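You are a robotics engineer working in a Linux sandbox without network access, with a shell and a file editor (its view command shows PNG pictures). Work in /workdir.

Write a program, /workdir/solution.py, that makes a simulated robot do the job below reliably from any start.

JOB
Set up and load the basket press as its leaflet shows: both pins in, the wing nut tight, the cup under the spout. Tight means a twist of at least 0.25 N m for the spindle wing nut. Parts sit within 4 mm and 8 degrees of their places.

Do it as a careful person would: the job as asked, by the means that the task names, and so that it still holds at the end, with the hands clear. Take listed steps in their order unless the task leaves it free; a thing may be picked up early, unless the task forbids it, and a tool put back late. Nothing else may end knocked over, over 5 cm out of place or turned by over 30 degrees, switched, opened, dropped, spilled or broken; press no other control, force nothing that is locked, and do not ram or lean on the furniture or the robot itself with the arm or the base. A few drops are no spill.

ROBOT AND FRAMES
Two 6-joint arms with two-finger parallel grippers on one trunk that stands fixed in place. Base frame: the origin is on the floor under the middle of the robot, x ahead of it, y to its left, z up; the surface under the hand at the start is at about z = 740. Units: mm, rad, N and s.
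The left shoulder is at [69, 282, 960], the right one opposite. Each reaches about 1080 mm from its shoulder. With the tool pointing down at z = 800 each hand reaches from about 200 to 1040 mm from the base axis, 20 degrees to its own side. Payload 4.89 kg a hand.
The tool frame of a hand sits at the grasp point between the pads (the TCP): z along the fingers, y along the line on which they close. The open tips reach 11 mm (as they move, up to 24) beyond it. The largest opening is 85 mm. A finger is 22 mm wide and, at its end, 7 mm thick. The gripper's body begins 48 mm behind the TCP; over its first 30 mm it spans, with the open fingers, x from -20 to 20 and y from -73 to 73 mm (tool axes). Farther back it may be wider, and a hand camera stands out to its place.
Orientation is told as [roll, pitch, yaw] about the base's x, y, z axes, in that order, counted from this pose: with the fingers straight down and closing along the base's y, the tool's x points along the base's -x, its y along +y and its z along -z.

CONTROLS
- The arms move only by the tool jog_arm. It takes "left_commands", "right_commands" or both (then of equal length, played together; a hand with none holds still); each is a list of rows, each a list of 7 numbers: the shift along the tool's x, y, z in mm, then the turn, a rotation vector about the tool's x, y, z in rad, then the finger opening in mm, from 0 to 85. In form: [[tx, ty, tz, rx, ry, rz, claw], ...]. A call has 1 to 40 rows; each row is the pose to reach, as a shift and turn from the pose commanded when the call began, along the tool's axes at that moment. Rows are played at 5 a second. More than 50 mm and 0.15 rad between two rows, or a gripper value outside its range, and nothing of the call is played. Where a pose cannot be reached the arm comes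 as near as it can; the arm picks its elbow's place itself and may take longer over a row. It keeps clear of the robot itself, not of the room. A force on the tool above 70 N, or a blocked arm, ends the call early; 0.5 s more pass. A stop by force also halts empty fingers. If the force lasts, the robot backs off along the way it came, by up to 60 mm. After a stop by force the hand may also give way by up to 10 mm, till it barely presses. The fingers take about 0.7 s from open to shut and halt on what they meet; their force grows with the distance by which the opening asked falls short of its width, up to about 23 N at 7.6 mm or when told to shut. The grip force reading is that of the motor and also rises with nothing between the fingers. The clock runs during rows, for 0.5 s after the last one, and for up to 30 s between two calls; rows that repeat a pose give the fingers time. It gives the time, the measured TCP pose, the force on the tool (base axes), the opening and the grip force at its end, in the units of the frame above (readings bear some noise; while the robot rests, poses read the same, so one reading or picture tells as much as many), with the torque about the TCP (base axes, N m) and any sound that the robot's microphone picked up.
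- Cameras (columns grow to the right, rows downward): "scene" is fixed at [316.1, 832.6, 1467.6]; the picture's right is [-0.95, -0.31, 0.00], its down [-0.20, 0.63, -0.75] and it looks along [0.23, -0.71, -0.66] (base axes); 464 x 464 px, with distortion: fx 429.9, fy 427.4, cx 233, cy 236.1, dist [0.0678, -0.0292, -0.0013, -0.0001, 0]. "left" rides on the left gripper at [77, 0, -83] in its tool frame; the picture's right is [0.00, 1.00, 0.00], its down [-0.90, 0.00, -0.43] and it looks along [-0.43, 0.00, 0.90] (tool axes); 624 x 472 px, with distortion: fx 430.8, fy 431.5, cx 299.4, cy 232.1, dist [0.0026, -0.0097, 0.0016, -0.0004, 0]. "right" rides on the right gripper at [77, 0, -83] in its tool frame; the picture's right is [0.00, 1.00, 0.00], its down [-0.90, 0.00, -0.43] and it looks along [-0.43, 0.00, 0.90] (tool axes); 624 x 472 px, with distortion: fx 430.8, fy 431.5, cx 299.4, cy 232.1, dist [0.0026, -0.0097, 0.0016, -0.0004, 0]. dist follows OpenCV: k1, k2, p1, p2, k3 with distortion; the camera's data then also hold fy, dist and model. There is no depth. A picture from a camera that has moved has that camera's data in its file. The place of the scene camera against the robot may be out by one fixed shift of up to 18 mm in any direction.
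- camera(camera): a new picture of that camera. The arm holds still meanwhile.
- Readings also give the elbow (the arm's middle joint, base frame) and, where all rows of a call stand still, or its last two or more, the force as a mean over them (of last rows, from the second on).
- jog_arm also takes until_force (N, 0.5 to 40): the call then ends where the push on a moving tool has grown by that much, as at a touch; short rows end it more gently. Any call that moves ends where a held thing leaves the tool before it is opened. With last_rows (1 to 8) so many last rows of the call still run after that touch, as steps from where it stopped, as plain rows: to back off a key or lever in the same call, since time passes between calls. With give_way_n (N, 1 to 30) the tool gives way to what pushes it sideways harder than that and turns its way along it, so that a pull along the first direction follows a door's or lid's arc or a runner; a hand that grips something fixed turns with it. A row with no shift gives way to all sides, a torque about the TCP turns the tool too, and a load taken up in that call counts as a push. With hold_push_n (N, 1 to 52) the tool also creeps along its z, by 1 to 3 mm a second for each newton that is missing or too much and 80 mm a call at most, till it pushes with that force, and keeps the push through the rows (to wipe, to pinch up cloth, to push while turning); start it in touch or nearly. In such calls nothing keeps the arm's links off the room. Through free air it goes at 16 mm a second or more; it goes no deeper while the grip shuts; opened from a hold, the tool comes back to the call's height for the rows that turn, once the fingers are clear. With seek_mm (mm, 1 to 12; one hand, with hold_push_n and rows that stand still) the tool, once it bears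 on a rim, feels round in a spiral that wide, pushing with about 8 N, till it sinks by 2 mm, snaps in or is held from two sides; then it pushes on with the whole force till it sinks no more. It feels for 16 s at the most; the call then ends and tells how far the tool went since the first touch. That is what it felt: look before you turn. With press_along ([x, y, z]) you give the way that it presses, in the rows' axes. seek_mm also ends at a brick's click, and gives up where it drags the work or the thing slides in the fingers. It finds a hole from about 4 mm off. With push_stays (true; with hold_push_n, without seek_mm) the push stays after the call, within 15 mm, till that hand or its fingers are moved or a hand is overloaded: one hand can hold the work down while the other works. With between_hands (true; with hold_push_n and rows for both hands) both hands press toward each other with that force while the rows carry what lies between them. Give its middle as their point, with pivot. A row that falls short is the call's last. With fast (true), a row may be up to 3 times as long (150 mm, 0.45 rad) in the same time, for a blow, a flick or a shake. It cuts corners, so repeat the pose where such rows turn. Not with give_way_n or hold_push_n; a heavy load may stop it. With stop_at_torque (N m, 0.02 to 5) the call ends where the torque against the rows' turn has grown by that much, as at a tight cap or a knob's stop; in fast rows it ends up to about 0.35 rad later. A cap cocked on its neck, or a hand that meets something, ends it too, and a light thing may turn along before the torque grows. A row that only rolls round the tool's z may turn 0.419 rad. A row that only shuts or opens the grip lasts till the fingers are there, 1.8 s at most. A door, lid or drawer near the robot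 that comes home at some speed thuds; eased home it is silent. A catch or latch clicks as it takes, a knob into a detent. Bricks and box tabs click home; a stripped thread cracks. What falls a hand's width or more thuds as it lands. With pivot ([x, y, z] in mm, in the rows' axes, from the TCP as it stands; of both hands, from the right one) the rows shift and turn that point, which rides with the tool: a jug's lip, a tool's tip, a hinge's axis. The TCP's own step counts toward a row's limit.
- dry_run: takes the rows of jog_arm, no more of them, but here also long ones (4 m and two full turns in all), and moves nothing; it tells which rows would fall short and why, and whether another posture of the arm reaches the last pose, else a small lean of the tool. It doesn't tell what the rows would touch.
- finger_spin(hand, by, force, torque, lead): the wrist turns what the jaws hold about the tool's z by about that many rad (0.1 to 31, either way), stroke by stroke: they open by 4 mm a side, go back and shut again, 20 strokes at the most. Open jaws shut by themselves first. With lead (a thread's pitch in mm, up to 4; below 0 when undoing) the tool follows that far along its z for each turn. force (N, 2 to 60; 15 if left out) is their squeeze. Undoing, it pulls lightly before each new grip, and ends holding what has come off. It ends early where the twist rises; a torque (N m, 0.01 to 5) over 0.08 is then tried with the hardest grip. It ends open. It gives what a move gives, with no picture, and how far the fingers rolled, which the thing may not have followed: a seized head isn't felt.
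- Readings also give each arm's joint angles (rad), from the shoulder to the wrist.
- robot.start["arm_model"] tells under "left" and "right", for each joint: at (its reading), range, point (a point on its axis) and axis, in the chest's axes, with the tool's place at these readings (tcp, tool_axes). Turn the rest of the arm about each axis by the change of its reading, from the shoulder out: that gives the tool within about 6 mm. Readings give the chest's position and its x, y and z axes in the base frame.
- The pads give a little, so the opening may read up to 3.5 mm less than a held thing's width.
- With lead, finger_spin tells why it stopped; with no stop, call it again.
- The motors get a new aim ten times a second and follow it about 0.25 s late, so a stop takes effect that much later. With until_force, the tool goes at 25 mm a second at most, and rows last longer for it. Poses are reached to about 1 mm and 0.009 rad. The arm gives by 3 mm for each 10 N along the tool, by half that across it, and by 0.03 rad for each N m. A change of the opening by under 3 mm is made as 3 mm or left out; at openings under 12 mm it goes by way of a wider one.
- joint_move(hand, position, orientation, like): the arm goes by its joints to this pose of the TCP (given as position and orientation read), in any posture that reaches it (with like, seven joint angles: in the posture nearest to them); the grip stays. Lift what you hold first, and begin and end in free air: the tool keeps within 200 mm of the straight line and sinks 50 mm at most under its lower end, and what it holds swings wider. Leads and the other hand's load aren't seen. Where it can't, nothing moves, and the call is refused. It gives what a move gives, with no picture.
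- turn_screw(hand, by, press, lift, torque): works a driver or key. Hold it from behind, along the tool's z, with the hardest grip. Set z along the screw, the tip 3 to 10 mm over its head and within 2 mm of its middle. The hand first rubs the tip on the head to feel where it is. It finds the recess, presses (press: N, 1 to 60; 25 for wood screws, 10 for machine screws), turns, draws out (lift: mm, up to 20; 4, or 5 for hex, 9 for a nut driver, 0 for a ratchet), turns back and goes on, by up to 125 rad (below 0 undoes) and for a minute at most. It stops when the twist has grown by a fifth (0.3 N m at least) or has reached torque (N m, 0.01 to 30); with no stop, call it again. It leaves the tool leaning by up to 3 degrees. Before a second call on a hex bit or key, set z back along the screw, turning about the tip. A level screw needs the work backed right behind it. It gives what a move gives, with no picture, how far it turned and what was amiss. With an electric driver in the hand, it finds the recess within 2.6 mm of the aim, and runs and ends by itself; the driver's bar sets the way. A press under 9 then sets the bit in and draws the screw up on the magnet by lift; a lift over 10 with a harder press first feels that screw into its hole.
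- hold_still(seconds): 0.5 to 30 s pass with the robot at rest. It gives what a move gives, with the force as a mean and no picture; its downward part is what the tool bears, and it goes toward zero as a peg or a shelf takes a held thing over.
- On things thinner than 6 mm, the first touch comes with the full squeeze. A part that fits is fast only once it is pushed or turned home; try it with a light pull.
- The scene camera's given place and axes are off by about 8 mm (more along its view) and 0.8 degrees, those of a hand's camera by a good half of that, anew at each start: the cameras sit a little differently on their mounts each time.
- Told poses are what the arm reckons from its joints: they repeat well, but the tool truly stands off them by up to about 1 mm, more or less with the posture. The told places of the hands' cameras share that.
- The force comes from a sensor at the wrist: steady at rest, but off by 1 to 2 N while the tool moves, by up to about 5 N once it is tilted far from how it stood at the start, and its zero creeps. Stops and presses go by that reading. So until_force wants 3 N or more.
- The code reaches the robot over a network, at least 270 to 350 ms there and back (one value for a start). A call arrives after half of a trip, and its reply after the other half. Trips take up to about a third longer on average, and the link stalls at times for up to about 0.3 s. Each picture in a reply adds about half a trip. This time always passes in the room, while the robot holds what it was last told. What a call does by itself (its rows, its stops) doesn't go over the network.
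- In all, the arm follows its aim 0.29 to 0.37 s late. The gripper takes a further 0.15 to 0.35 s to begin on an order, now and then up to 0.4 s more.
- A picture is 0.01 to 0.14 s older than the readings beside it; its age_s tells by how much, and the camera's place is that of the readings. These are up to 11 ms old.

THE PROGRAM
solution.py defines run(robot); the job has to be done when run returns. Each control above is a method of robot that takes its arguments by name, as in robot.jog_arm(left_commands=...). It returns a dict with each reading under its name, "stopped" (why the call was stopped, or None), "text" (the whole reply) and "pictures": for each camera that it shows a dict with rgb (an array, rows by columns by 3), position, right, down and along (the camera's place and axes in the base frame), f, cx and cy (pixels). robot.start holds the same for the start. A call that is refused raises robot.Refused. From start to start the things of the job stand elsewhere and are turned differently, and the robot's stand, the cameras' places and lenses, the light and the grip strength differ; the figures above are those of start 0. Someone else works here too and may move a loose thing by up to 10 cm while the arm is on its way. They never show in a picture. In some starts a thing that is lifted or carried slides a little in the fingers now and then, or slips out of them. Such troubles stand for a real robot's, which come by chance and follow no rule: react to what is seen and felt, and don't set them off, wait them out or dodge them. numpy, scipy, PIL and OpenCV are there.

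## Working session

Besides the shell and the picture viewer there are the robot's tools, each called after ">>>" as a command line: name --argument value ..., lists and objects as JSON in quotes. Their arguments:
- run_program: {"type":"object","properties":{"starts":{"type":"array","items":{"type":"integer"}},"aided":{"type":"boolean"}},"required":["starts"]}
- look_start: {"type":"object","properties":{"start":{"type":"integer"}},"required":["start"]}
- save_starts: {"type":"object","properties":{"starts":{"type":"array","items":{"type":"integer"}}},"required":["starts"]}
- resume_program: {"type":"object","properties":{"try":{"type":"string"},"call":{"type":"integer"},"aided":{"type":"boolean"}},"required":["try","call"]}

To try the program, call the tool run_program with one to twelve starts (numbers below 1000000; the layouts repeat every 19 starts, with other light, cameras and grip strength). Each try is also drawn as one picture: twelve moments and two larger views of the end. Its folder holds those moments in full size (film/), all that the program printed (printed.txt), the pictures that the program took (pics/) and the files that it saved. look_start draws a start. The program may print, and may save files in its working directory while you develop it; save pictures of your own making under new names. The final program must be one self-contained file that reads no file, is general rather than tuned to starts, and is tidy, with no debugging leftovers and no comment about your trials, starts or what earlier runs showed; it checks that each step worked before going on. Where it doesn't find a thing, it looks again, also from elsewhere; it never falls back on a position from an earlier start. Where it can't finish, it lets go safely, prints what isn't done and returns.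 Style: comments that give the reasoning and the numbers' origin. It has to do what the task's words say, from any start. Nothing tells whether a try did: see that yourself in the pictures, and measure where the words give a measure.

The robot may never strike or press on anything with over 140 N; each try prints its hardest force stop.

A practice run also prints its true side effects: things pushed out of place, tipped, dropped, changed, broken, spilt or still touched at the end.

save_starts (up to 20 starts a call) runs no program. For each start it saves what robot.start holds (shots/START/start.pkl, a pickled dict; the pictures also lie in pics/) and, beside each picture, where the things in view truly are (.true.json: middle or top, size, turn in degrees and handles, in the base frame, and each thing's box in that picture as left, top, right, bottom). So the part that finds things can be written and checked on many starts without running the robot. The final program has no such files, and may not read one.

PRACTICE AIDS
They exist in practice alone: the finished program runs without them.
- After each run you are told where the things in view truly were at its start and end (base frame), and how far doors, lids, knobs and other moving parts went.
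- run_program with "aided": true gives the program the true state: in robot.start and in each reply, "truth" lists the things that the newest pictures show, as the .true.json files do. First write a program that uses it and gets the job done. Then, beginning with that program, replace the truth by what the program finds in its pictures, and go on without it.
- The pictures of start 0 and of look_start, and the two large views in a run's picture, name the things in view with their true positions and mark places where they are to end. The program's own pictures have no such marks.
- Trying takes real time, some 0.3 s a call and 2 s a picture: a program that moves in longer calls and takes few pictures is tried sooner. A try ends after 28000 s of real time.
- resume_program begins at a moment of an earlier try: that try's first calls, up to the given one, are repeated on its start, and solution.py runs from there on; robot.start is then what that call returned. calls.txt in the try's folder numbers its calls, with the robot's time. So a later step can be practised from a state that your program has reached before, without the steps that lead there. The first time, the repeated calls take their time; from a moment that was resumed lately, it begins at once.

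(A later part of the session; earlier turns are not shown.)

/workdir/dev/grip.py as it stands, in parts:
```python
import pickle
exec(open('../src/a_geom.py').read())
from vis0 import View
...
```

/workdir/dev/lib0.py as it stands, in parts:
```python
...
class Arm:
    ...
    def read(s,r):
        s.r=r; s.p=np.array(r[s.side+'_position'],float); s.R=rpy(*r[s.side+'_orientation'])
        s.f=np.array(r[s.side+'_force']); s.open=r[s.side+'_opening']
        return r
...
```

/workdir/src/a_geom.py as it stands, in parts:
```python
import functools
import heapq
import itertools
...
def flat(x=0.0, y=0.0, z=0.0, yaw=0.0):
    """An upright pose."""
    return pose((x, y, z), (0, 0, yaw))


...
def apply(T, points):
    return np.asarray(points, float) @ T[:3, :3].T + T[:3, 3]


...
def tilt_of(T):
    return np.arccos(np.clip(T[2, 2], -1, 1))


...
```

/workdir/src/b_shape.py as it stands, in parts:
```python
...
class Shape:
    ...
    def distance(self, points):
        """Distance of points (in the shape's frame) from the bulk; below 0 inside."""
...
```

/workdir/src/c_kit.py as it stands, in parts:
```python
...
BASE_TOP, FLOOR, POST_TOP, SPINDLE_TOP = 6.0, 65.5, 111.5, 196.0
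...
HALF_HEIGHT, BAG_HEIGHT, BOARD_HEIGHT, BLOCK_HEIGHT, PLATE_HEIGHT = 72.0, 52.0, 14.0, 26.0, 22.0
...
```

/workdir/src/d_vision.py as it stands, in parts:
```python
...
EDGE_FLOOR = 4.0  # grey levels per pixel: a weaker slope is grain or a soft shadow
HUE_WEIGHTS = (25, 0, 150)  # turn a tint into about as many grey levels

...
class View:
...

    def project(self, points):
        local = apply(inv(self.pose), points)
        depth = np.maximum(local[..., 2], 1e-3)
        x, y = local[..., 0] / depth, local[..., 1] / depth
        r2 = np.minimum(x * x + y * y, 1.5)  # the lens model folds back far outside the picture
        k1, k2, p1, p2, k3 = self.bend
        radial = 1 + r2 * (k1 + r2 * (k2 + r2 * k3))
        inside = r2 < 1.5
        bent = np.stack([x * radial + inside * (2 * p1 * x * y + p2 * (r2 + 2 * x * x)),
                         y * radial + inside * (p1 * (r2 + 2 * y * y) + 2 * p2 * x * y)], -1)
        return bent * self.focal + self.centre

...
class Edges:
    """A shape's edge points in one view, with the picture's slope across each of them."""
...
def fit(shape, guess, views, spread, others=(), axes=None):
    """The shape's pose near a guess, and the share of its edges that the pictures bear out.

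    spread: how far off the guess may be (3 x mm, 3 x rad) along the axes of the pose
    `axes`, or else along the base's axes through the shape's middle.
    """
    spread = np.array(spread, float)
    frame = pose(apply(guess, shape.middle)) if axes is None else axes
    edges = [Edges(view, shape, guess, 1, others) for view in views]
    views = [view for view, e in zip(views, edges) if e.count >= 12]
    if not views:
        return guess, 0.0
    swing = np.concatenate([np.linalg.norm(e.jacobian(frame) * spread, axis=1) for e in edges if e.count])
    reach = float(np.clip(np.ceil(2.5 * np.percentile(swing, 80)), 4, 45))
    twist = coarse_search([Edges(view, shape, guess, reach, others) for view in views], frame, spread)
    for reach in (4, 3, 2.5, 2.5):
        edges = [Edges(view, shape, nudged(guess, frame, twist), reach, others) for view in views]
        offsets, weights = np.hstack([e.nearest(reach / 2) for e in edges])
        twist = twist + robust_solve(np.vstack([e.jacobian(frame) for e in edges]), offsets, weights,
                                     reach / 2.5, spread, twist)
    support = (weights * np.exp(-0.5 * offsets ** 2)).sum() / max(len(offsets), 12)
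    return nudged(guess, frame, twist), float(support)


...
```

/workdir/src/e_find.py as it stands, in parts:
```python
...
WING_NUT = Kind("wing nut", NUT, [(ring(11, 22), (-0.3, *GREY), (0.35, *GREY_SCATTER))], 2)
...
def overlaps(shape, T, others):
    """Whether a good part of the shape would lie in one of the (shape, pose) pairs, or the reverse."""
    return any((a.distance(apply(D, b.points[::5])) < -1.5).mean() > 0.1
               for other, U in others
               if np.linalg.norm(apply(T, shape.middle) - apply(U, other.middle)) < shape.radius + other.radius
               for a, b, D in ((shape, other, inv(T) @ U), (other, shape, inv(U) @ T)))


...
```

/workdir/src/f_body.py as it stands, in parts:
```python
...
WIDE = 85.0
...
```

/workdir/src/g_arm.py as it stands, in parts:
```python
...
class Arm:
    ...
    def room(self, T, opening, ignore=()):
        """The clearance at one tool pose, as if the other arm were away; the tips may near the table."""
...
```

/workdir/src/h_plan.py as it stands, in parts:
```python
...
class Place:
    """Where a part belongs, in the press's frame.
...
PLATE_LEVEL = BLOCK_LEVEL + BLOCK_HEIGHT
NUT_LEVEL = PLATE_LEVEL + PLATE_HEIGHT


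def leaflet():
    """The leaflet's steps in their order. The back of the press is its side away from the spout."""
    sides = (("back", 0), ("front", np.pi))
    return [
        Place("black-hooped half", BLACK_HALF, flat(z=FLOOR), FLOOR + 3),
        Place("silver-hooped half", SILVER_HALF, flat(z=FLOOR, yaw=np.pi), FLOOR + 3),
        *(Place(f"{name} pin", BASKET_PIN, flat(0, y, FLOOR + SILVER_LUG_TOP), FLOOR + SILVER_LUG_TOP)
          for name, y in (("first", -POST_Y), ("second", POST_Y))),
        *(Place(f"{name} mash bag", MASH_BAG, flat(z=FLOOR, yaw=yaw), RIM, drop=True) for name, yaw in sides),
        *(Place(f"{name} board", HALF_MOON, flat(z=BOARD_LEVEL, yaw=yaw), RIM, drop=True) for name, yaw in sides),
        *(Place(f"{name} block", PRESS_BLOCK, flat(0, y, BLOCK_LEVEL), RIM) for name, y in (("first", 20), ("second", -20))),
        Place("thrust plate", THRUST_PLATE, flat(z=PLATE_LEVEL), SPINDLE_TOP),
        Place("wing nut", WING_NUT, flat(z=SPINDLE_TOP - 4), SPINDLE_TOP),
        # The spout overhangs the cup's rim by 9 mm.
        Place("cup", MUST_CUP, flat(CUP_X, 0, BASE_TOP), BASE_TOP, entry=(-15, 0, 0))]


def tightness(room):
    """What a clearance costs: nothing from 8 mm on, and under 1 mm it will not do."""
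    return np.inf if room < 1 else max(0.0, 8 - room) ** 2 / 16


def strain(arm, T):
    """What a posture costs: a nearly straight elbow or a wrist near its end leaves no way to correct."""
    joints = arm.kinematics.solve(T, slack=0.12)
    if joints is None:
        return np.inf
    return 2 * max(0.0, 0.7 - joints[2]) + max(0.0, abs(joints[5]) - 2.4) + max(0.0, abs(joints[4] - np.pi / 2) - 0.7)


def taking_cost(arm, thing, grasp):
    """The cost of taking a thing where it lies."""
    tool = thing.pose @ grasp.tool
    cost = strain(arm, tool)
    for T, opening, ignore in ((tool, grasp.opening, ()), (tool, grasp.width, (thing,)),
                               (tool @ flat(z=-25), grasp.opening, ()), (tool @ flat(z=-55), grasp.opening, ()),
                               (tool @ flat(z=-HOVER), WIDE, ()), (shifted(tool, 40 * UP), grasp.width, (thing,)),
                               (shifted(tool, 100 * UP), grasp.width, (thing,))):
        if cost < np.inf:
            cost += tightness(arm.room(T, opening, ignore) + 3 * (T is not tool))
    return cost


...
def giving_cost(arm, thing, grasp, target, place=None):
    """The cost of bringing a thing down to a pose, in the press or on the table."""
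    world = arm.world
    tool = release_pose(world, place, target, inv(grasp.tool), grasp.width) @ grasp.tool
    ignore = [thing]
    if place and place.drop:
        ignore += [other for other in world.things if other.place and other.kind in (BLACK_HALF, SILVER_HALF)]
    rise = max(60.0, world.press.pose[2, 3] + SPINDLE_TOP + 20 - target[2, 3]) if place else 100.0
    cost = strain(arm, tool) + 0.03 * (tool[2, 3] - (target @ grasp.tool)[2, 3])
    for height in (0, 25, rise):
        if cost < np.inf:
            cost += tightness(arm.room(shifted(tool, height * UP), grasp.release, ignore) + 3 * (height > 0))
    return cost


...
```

View /workdir/view/a.png

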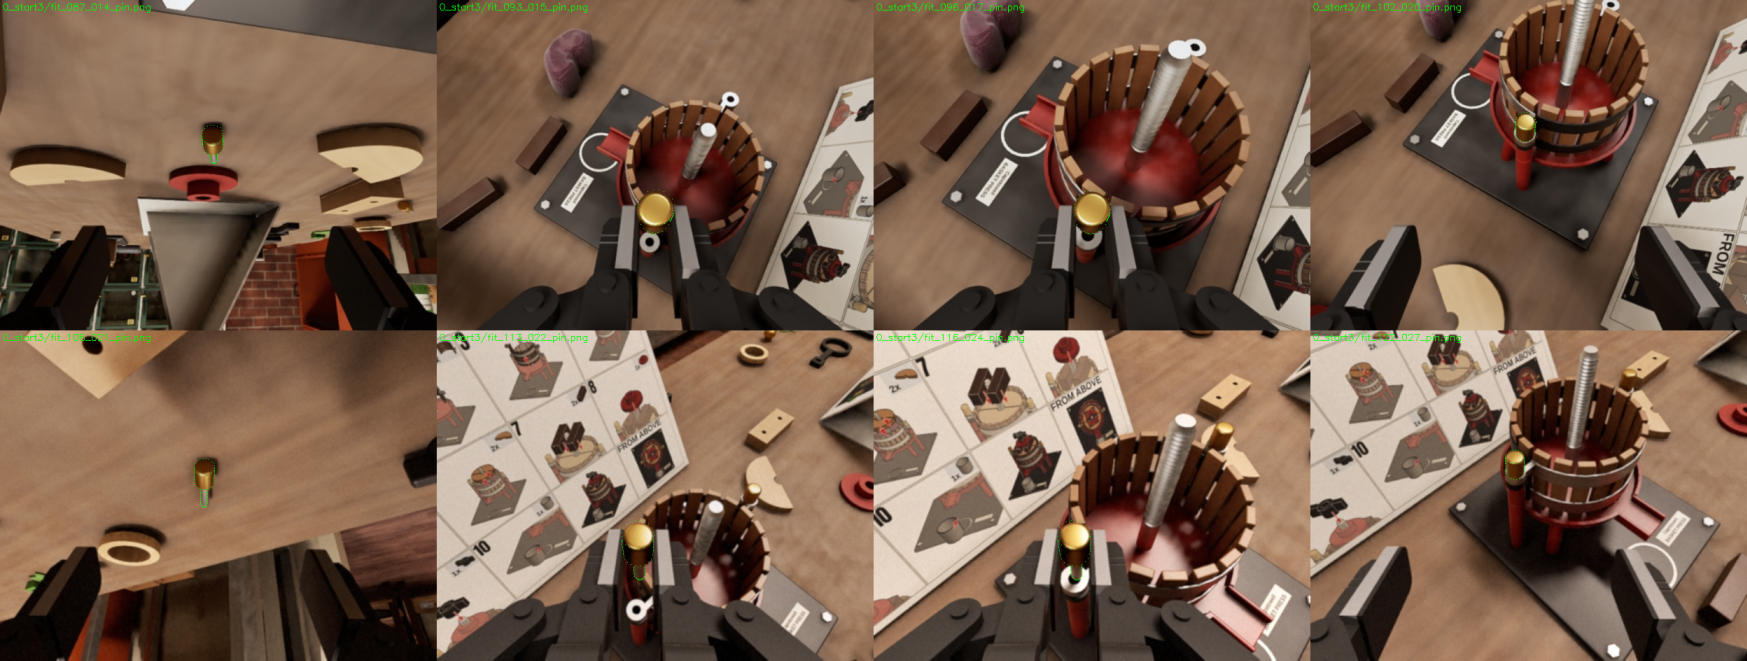

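```bash
cd /workdir; python - <<'E'
def edit(p, *pairs):
    s=open(p).read()
    for a,b in pairs:
        assert s.count(a)==1,(p,a,s.count(a))
        s=s.replace(a,b)
    open(p,'w').write(s)
edit('src/a_geom.py',("import functools\n","import copy\nimport functools\n"))
edit('src/d_vision.py',("(25, 0, 150)","(50, 0, 150)"),
('''    def project(self, points):''','''    def coarser(self, times):
        """This view with pixels that are so many times as wide."""
        view = copy.copy(self)
        view.image = cv2.resize(self.image, None, fx=1 / times, fy=1 / times, interpolation=cv2.INTER_AREA)
        view.size = np.array(view.image.shape[1::-1])
        view.focal, view.centre = self.focal / times, (self.centre + 0.5) / times - 0.5
        return view

    def project(self, points):'''),
('''    edges = [Edges(view, shape, guess, 1, others) for view in views]
''','''    if shape.by_hue:  # hue is grainy and cloth is lumpy: a pixel need not be finer than 0.9 mm
        views = [view.coarser(max(1.0, 0.9 * view.focal[0] / np.linalg.norm(view.eye - frame[:3, 3]))) for view in views]
    edges = [Edges(view, shape, guess, 1, others) for view in views]
'''))
edit('src/e_find.py',('''    """Whether a good part of the shape would lie in one of the (shape, pose) pairs, or the reverse."""
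    return any((a.distance(apply(D, b.points[::5])) < -1.5).mean() > 0.1
''','''    """Whether a good part of the shape would lie in one of the (shape, pose) pairs, or the reverse."""
    def sunk(distances):
        return (distances < -1.5).mean() > 0.1 or (distances < 2).mean() > 0.5

    return any(sunk(a.distance(apply(D, b.points[::5])))
'''))
edit('src/h_plan.py',
('''flat(z=FLOOR, yaw=np.pi), FLOOR + 3),''','''flat(z=FLOOR, yaw=np.pi), FLOOR + 3, entry=(-4, 0, 0)),'''),
('''        Place("silver-hooped''','''        # The halves meet with hardly a gap, and the tray leaves 8 mm round them.
        Place("silver-hooped'''),
('''    cost = strain(arm, tool)
    for T, opening, ignore in''','''    cost = strain(arm, tool) + 2 * max(0.0, slant_of(tool @ arm.mount) - 0.5) ** 2  # steep views measure best
    for T, opening, ignore in'''),
('''def taking_cost(''','''def slant_of(T):
    """How far the z axis of a tool or camera is from pointing straight down."""
    return np.pi - tilt_of(T)


def taking_cost('''),
('''    for height in (0, 25, rise):''','''    if place and place.kind is WING_NUT:
        cost += tightness(arm.room(target @ flat(yaw=-FIRST_TURN) @ grasp.tool, WIDE, ignore))
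    for height in (0, 25, rise):'''),
('''NUT_LEVEL = PLATE_LEVEL + PLATE_HEIGHT
''','''NUT_LEVEL = PLATE_LEVEL + PLATE_HEIGHT
FIRST_TURN = 1.5  # the nut is turned this far onto the thread before it is let go
'''),
('''        Place("wing nut", WING_NUT, flat(z=SPINDLE_TOP - 4), SPINDLE_TOP),''','''        Place("wing nut", WING_NUT, flat(z=NUT_LEVEL), SPINDLE_TOP, entry=(0, 0, SPINDLE_TOP - 4 - NUT_LEVEL)),'''),
)
E
grep -n "NUT_LEVEL\|PLATE_LEVEL" src/*.py; python -c "print(65.5+52+14+26+22)"
```

```text
src/h_plan.py:74:PLATE_LEVEL = BLOCK_LEVEL + BLOCK_HEIGHT
src/h_plan.py:75:NUT_LEVEL = PLATE_LEVEL + PLATE_HEIGHT
src/h_plan.py:91:        Place("thrust plate", THRUST_PLATE, flat(z=PLATE_LEVEL), SPINDLE_TOP),
src/h_plan.py:92:        Place("wing nut", WING_NUT, flat(z=NUT_LEVEL), SPINDLE_TOP, entry=(0, 0, SPINDLE_TOP - 4 - NUT_LEVEL)),
179.5
```

```bash
cd /workdir && ls -la . src dev runs && wc -l src/*.py && cat src/a_geom.py src/b_shape.py src/c_kit.py
```

```text
.:
total 340
drwxr-xr-x  9 agent agent   4096 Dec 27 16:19 .
drwxr-xr-x 22 root  root    4096 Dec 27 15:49 ..
drwxr-xr-x  3 agent agent   4096 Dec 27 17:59 dev
drwxr-xr-x  2 agent agent   4096 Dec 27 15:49 pics
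drwxr-xr-x 32 agent agent   4096 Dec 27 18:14 runs
drwxr-xr-x 21 agent agent   4096 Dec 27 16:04 shots
-rw-r--r--  1 agent agent 309455 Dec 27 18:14 solution.py
drwxr-xr-x  2 agent agent   4096 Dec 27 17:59 src
drwxr-xr-x  3 agent agent   4096 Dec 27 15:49 start0
drwxr-xr-x  2 agent agent   4096 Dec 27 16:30 view

dev:
total 50124
drwxr-xr-x 3 agent agent     4096 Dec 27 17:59 .
drwxr-xr-x 9 agent agent     4096 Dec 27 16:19 ..
-rw-r--r-- 1 agent agent     3275 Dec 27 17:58 L.py
-rw-r--r-- 1 agent agent      842 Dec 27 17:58 b1.py
-rw-r--r-- 1 agent agent     2459 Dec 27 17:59 b2.py
-rw-r--r-- 1 agent agent     1030 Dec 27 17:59 b3.py
-rw-r--r-- 1 agent agent      944 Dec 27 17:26 build.py
-rw-r--r-- 1 agent agent     1155 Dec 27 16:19 cal0.pkl
-rw-r--r-- 1 agent agent     1206 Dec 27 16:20 cal1.pkl
-rw-r--r-- 1 agent agent      479 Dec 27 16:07 e1.py
-rw-r--r-- 1 agent agent     1930 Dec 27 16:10 e2.py
-rw-r--r-- 1 agent agent     1312 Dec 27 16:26 e3.py
-rw-r--r-- 1 agent agent     1185 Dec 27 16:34 fake.py
-rw-r--r-- 1 agent agent     1253 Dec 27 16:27 grip.py
-rw-r--r-- 1 agent agent     2014 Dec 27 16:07 lib0.py
-rw-r--r-- 1 agent agent  2416474 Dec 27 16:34 log.pkl
-rw-r--r-- 1 agent agent 40783527 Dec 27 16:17 log0.pkl
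-rw-r--r-- 1 agent agent  7970414 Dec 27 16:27 log1.pkl
-rw-r--r-- 1 agent agent     4215 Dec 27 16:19 meas.py
-rw-r--r-- 1 agent agent     1595 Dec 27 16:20 meas2.py
-rw-r--r-- 1 agent agent     1371 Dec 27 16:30 meas3.py
-rw-r--r-- 1 agent agent      720 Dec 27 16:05 montage.py
-rw-r--r-- 1 agent agent     3106 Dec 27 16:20 shapes_try.py
drwxr-xr-x 2 agent agent     4096 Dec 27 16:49 surv
-rw-r--r-- 1 agent agent      908 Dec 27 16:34 survey.py
-rw-r--r-- 1 agent agent     1727 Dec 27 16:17 t1.py
-rw-r--r-- 1 agent agent      705 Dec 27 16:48 t2.py
-rw-r--r-- 1 agent agent     1445 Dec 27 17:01 t3.py
-rw-r--r-- 1 agent agent     2116 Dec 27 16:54 t4.py
-rw-r--r-- 1 agent agent      652 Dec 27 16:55 t5.py
-rw-r--r-- 1 agent agent      853 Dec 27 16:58 t6.py
-rw-r--r-- 1 agent agent     2571 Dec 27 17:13 t7.py
-rw-r--r-- 1 agent agent      852 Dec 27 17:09 t8.py
-rw-r--r-- 1 agent agent     1652 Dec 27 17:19 t9.py
-rw-r--r-- 1 agent agent      628 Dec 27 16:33 tk.py
-rw-r--r-- 1 agent agent      293 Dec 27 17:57 tr.py
-rw-r--r-- 1 agent agent     1457 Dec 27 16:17 vis0.py
-rw-r--r-- 1 agent agent     6778 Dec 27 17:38 wrap.py
-rw-r--r-- 1 agent agent     2095 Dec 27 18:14 x_nut.py

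runs:
total 128
drwxr-xr-x 32 agent agent 4096 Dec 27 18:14 .
drwxr-xr-x  9 agent agent 4096 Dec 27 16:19 ..
drwxr-xr-x  3 agent agent 4096 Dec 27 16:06 002_start2
drwxr-xr-x  4 agent agent 4096 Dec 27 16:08 003_start0
drwxr-xr-x  4 agent agent 4096 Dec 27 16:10 004_start0
drwxr-xr-x  4 agent agent 4096 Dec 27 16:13 005_start0
drwxr-xr-x  4 agent agent 4096 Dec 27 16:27 006_start0
drwxr-xr-x  4 agent agent 4096 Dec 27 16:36 007_start0
drwxr-xr-x  4 agent agent 4096 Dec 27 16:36 007_start1
drwxr-xr-x  4 agent agent 4096 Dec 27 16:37 007_start2
drwxr-xr-x  4 agent agent 4096 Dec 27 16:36 007_start3
drwxr-xr-x  4 agent agent 4096 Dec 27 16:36 007_start4
drwxr-xr-x  4 agent agent 4096 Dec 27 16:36 007_start5
drwxr-xr-x  4 agent agent 4096 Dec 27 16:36 007_start6
drwxr-xr-x  4 agent agent 4096 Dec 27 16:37 007_start7
drwxr-xr-x  4 agent agent 4096 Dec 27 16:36 007_start8
drwxr-xr-x  4 agent agent 4096 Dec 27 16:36 007_start9
drwxr-xr-x  4 agent agent 4096 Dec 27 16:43 008_start10
drwxr-xr-x  4 agent agent 4096 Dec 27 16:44 008_start11
drwxr-xr-x  4 agent agent 4096 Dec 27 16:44 008_start12
drwxr-xr-x  4 agent agent 4096 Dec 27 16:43 008_start13
drwxr-xr-x  4 agent agent 4096 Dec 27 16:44 008_start14
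drwxr-xr-x  4 agent agent 4096 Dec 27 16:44 008_start15
drwxr-xr-x  4 agent agent 4096 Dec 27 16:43 008_start16
drwxr-xr-x  4 agent agent 4096 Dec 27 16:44 008_start17
drwxr-xr-x  4 agent agent 4096 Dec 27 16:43 008_start18
drwxr-xr-x  4 agent agent 4096 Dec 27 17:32 009_start0
drwxr-xr-x  4 agent agent 4096 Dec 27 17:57 010_start3
drwxr-xr-x  4 agent agent 4096 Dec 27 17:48 010_start4
drwxr-xr-x  4 agent agent 4096 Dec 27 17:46 010_start7
drwxr-xr-x  4 agent agent 4096 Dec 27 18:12 011_start3
drwxr-xr-x  4 agent agent 4096 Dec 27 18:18 012_start3

src:
total 96
drwxr-xr-x 2 agent agent  4096 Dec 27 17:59 .
drwxr-xr-x 9 agent agent  4096 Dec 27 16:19 ..
-rw-r--r-- 1 agent agent  1953 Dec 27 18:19 a_geom.py
-rw-r--r-- 1 agent agent  7286 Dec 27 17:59 b_shape.py
-rw-r--r-- 1 agent agent  3918 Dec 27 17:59 c_kit.py
-rw-r--r-- 1 agent agent 12176 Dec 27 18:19 d_vision.py
-rw-r--r-- 1 agent agent 12055 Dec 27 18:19 e_find.py
-rw-r--r-- 1 agent agent  6808 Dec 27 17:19 f_body.py
-rw-r--r-- 1 agent agent 12024 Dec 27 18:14 g_arm.py
-rw-r--r-- 1 agent agent 10396 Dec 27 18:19 h_plan.py
-rw-r--r-- 1 agent agent 14914 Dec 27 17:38 i_job.py
   82 src/a_geom.py
  141 src/b_shape.py
   66 src/c_kit.py
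  231 src/d_vision.py
  197 src/e_find.py
  122 src/f_body.py
  249 src/g_arm.py
  200 src/h_plan.py
  298 src/i_job.py
 1586 total
import copy
import functools
import heapq
import itertools

import cv2
import numpy as np
from scipy import fft, ndimage
from scipy.spatial.distance import cdist
from scipy.spatial.transform import Rotation

# --------------------------------------------------------------------------------------
# Poses: 4 x 4 matrices, mm and rad.
# --------------------------------------------------------------------------------------
UP = np.array([0.0, 0.0, 1.0])
TOOL_DOWN = np.diag([-1.0, 1.0, -1.0, 1.0])  # the tool's axes at roll = pitch = yaw = 0


def pose(position=(0, 0, 0), turn=(0, 0, 0)):
    """A pose from a position and a rotation vector."""
    T = np.eye(4)
    T[:3, :3] = cv2.Rodrigues(np.array(turn, float))[0]
    T[:3, 3] = position
    return T


def flat(x=0.0, y=0.0, z=0.0, yaw=0.0):
    """An upright pose."""
    return pose((x, y, z), (0, 0, yaw))


def inv(T):
    out = np.eye(4)
    out[:3, :3] = T[:3, :3].T
    out[:3, 3] = -T[:3, :3].T @ T[:3, 3]
    return out


def apply(T, points):
    return np.asarray(points, float) @ T[:3, :3].T + T[:3, 3]


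def shifted(T, by):
    """The pose moved along the base's axes."""
    out = T.copy()
    out[:3, 3] += by
    return out


def turn_of(T):
    return Rotation.from_matrix(T[:3, :3]).as_rotvec()


def yaw_of(T):
    return np.arctan2(T[1, 0] - T[0, 1], T[0, 0] + T[1, 1])


def tilt_of(T):
    return np.arccos(np.clip(T[2, 2], -1, 1))


def wrap(angle, period=2 * np.pi):
    return (angle + period / 2) % period - period / 2


def unit(v):
    v = np.asarray(v, float)
    return v / np.maximum(np.linalg.norm(v, axis=-1, keepdims=True), 1e-9)


def gap(A, B):
    """Distance and angle between two poses."""
    D = inv(A) @ B
    return np.linalg.norm(D[:3, 3]), np.linalg.norm(turn_of(D))


def between(A, B, share):
    """The pose part of the way from A to B: straight line, steady turn."""
    D = inv(A) @ B
    return A @ pose(D[:3, 3] * share, turn_of(D) * share)


# --------------------------------------------------------------------------------------
# Shapes: every thing is a few upright solids, which give both its edges and its bulk.
# --------------------------------------------------------------------------------------
def arc(radius, start, end, centre=(0, 0), count=12):
    angles = np.linspace(start, end, count)
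    return np.c_[np.cos(angles), np.sin(angles)] * radius + centre


def disc(radius, x=0.0, y=0.0):
    count = int(np.clip(1.5 * radius, 20, 72))
    return arc(radius, 0, 2 * np.pi, (x, y), count + 1)[:-1]


def box(x0, x1, y0, y1):
    return np.array([(x0, y0), (x1, y0), (x1, y1), (x0, y1)], float)


def turned(outline, angle):
    c, s = np.cos(angle), np.sin(angle)
    return outline @ np.array([[c, s], [-s, c]])


def inset(outline, by):
    """The outline with every side moved inward."""
    along = unit(np.roll(outline, -1, 0) - outline)
    before = np.roll(along, 1, 0)
    corner = (along + before) / (1 + (along * before).sum(1))[:, None]
    return outline + by * corner[:, ::-1] * (-1, 1)


class Solid:
    """An outline (counter-clockwise) drawn upward through levels, perhaps with a hole.

    A level is a height, or a height and how far the outline is drawn in there.
    edges names the edges that show in a picture: t(op), b(ottom), s(ides).
    """

    def __init__(self, outline, *levels, hole=None, edges="tbs"):
        self.outline, self.hole, self.edges = outline, hole, edges
        self.levels = [level if isinstance(level, tuple) else (level, 0.0) for level in levels]

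    def edge_rows(self, step):
        """Per edge point: place, direction, and the normals of the two faces that meet there."""
        rows = []

        def add(starts, ends, face_a, face_b):
            for a, b, first, second in zip(starts, ends, face_a, face_b):
                count = max(1, int(np.linalg.norm(b - a) / step + 0.37))
                for share in (np.arange(count) + 0.5) / count:
                    rows.append((*(a + share * (b - a)), *unit(b - a), *first, *second))

        for loop in (self.outline, self.hole):
            if loop is None:
                continue
            outer = loop is self.outline
            rings = [np.c_[inset(loop, by) if outer else loop[::-1], np.full(len(loop), z)]
                     for z, by in self.levels]
            cap = np.tile(UP, (len(loop), 1))
            faces = [unit(np.cross(np.roll(low, -1, 0) - low, high - low))
                     for low, high in zip(rings, rings[1:])]
            for k, (ring, below, above) in enumerate(zip(rings, [-cap] + faces, faces + [cap])):
                place = "b" if k == 0 else "t" if k == len(faces) else "s"
                if place in self.edges and (outer or place == "t"):
                    add(ring, np.roll(ring, -1, 0), below, above)
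            if outer and "s" in self.edges:
                for low, high, face in zip(rings, rings[1:], faces):
                    add(low, high, face, np.roll(face, 1, 0))
        return rows


class Shape:
    PAD = 30.0  # the distance maps reach this far round the shape

    def __init__(self, *solids, step=2.0, cell=0.5, by_hue=False):
        self.solids, self.cell, self.by_hue = solids, cell, by_hue
        rows = np.array([row for solid in solids for row in solid.edge_rows(step)]).reshape(-1, 12)
        self.points, self.along, self.face_a, self.face_b = np.split(rows, 4, axis=1)
        self.sharp = (self.face_a * self.face_b).sum(1) < 0.6  # faces over 53 degrees apart

        # The bulk: one slab between each two levels, as a map of distances to its outline.
        slabs = [(inset(s.outline, max(a[1], b[1])), s.hole, a[0], b[0])
                 for s in solids for a, b in zip(s.levels, s.levels[1:])]
        self.bottoms, self.tops = np.array([slab[2:] for slab in slabs], float).T
        corners = np.vstack([slab[0] for slab in slabs])
        self.low = np.r_[corners.min(0), self.bottoms.min()]
        self.high = np.r_[corners.max(0), self.tops.max()]
        self.middle = (self.low + self.high) / 2
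        self.radius = np.linalg.norm(self.high - self.low) / 2
        self.origin = self.low[:2] - self.PAD
        size = np.ceil((self.high[:2] + self.PAD - self.origin) / cell).astype(int)
        self.maps = np.empty((*size, len(slabs)), np.float32)
        for k, (outline, hole, _, _) in enumerate(slabs):
            mask = np.zeros(size[::-1], np.uint8)
            for loop, value in ((outline, 1), (hole, 0)):
                if loop is not None:
                    cells = np.round((loop - self.origin) / cell * 16).astype(np.int32)
                    cv2.fillPoly(mask, [cells], value, shift=4)
            outside, inside = (cv2.distanceTransform(m, cv2.DIST_L2, cv2.DIST_MASK_PRECISE)
                               for m in (1 - mask, mask))
            self.maps[..., k] = (outside - np.maximum(inside - 1, 0)).T * cell
        # For sight lines: a bit per slab, by place and by height. The slabs are shrunk a
        # little so that an edge does not hide itself.
        bits = 1 << np.arange(len(slabs))
        heights = np.arange(self.low[2], self.high[2] + cell, cell)[:, None]
        self.place_bits = (self.maps < -0.5 * cell) @ bits
        self.height_bits = ((heights >= self.bottoms) & (heights <= self.tops)) @ bits
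        self.height_bits[[0, -1]] = 0

    def distance(self, points):
        """Distance of points (in the shape's frame) from the bulk; below 0 inside."""
        cells = np.round((points[:, :2] - self.origin) / self.cell).astype(int)
        held = np.clip(cells, 0, np.array(self.maps.shape[:2]) - 1)
        side = self.maps[held[:, 0], held[:, 1]] + np.hypot(*(cells - held).T)[:, None] * self.cell
        height = np.maximum(self.bottoms - points[:, 2:], points[:, 2:] - self.tops)
        outside = np.hypot(np.maximum(side, 0), np.maximum(height, 0))
        return (outside + np.minimum(np.maximum(side, height), 0)).min(1)

    def hides(self, points, eye):
        """Which points the bulk hides from the eye (all in the shape's frame)."""
        length = np.linalg.norm(eye - points, axis=1)
        way = unit(eye - points) + 1e-9
        near, far = (self.low - points) / way, (self.high - points) / way
        enter = np.maximum(np.minimum(near, far).max(1), 2 * self.cell)
        leave = np.minimum(np.maximum(near, far).min(1), length)
        hidden = enter < leave
        if hidden.any():
            enter, leave = enter[hidden, None], leave[hidden, None]
            along = np.minimum(enter + np.arange(0, (leave - enter).max(), 2 * self.cell), leave)
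            samples = points[hidden, None] + way[hidden, None] * along[..., None]
            x, y, z = np.moveaxis((samples - (*self.origin, self.low[2])) / self.cell + 0.5, -1, 0).astype(int)
            hidden[hidden] = (self.place_bits[x, y] & self.height_bits.take(z, mode="clip")).any(1)
        return hidden

    def seen_from(self, eye):
        """Indices of the edge points that show: creases, and the outlines of round faces."""
        way = eye - self.points
        a, b = (way * self.face_a).sum(1) > 0, (way * self.face_b).sum(1) > 0
        index = np.flatnonzero(np.where(self.sharp, a | b, a != b))
        return index[~self.hides(self.points[index], eye)]


# --------------------------------------------------------------------------------------
# The kit, in mm. The sizes were measured by fitting these shapes to close pictures.
# The press's frame lies on the table under the spindle, with x away from the spout.
# --------------------------------------------------------------------------------------
BASE_TOP, FLOOR, POST_TOP, SPINDLE_TOP = 6.0, 65.5, 111.5, 196.0
POST_Y, CUP_X = 77.0, -116.6
HALF_HEIGHT, BAG_HEIGHT, BOARD_HEIGHT, BLOCK_HEIGHT, PLATE_HEIGHT = 72.0, 52.0, 14.0, 26.0, 22.0
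BLACK_LUG_TOP, SILVER_LUG_TOP = 53.5, 61.0
PIN_SHAFT, PIN_HEAD = 32.0, 17.5
RIM = FLOOR + HALF_HEIGHT

PRESS = Shape(
    Solid(box(-146.4, 92.3, -104, 104), 0, BASE_TOP, edges="t"),
    *(Solid(disc(5.4, x, y), BASE_TOP, 11, edges="t") for x in (-135.9, 80.2) for y in (-93, 93)),
    Solid(disc(27.7, -116.9), BASE_TOP, 7.4, hole=disc(24.2, -116.9), edges="t"),
    Solid(np.vstack([arc(72, -2.93, 2.93, count=68), arc(68.9, 2.93, -2.93, count=68)]),
          FLOOR, 74.6, edges="t"),
    Solid(disc(72), FLOOR - 3, FLOOR, edges=""),
    Solid(box(-101.6, -68, -14.6, 14.6), FLOOR - 3, 72, edges="t"),
    *(Solid(disc(7.5, 0, y), BASE_TOP, POST_TOP, hole=disc(3.35, 0, y), edges="ts")
      for y in (-POST_Y, POST_Y)),
    Solid(disc(6.9), FLOOR, SPINDLE_TOP - 4, (SPINDLE_TOP + 0.3, 1.8), edges="ts"),
    step=3.0)


def basket_half(lug_top):
    """Ten staves, two hoops, two lugs; x runs from the basket's axis to the middle stave gap."""
    staves = [Solid(turned(box(53.6, 58.9, -6.55, 6.55), (k - 4.5) * np.pi / 10), 0, 71.6, edges="ts")
              for k in range(10)]
    hoop = np.vstack([arc(60.3, -1.53, 1.53, count=40), arc(58.6, 1.53, -1.53, count=40)])
    lugs = [Solid(disc(8.1, 0, y), lug_top - 6.7, lug_top, hole=disc(3.45, 0, y), edges="tb")
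            for y in (-POST_Y, POST_Y)]
    return Shape(*staves, Solid(hoop, 10.4, 24.4, edges="tb"), Solid(hoop, 47.3, 61.3, edges="tb"), *lugs)


def mirrored(half_outline):
    """A whole outline from its half with y >= 0."""
    upper = np.array(half_outline, float)
    return np.vstack([upper[:-1], upper[:0:-1] * (1, -1)])


# The cloth shines grey toward its outline, so that only the hue shows where a bag ends.
BAG = Shape(Solid(
    mirrored([(50, 0), (49.2, 8.3), (47, 16.8), (43.4, 24.8), (38, 32.2), (31.3, 39), (23.2, 44.1), (15.4, 46.6),
              (8.7, 46.8), (4.3, 43.4), (2.1, 37.1), (1.2, 28), (0.7, 19), (1.4, 12.8), (4.4, 7.7), (7.4, 3.7),
              (8.4, 0)]),
    (0, 8), (3, 4), (9, 0.9), 22, (41, 0.6), (46.5, 2.6), (50, 5.3), (BAG_HEIGHT, 8)), step=3.0, by_hue=True)
BOARD = Shape(Solid(np.vstack([arc(50.2, -1.553, 1.553, count=40), arc(8.6, 1.466, -1.466, count=10)]),
                    0, BOARD_HEIGHT))
BLOCK = Shape(Solid(box(-36.7, 36.7, -10.7, 10.7), 0, BLOCK_HEIGHT))
PLATE = Shape(Solid(disc(33.9), 0, 8.2, hole=disc(7.9), edges="tb"),
              Solid(disc(16), 8.2, PLATE_HEIGHT, hole=disc(7.9)))
NUT = Shape(Solid(disc(14.2), 0, 22, hole=disc(7.4)),
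            Solid(box(13.3, 29.6, -3.8, 3.8), 4.7, 22.8), Solid(box(-29.6, -13.3, -3.8, 3.8), 4.7, 22.8))
CUP = Shape(Solid(disc(24), (0, 2.8), (14, 1.9), (28, 0.9), 41.5, hole=disc(22.5)))
PIN = Shape(Solid(disc(7), 0, PIN_HEAD),
            Solid(disc(2.9), (-PIN_SHAFT, 1.5), 5 - PIN_SHAFT, 0, edges="bs"), step=1.5, cell=0.25)
PIN_BLOCK = Shape(Solid(box(-45, 0, -18, 18), 0, 22, hole=disc(3.8, -25), edges="t"),
                  Solid(box(0, 45, -18, 18), 0, 22, hole=disc(3.8, 25), edges="t"))
# A leaflet's easel, drawn lying on its side: a panel that leans back by 30 degrees, a foot
# plate, and the room between them, where its struts stand.
EASEL = Shape(Solid(np.array([(0, 0), (3, 0), (152, 264), (150, 265)], float), -210, 210),
              Solid(box(0, 193, 0, 2), -210, 210),
              Solid(np.array([(3, 0), (193, 0), (151, 262)], float), -195, 195, edges=""), step=8, cell=1.0)
```

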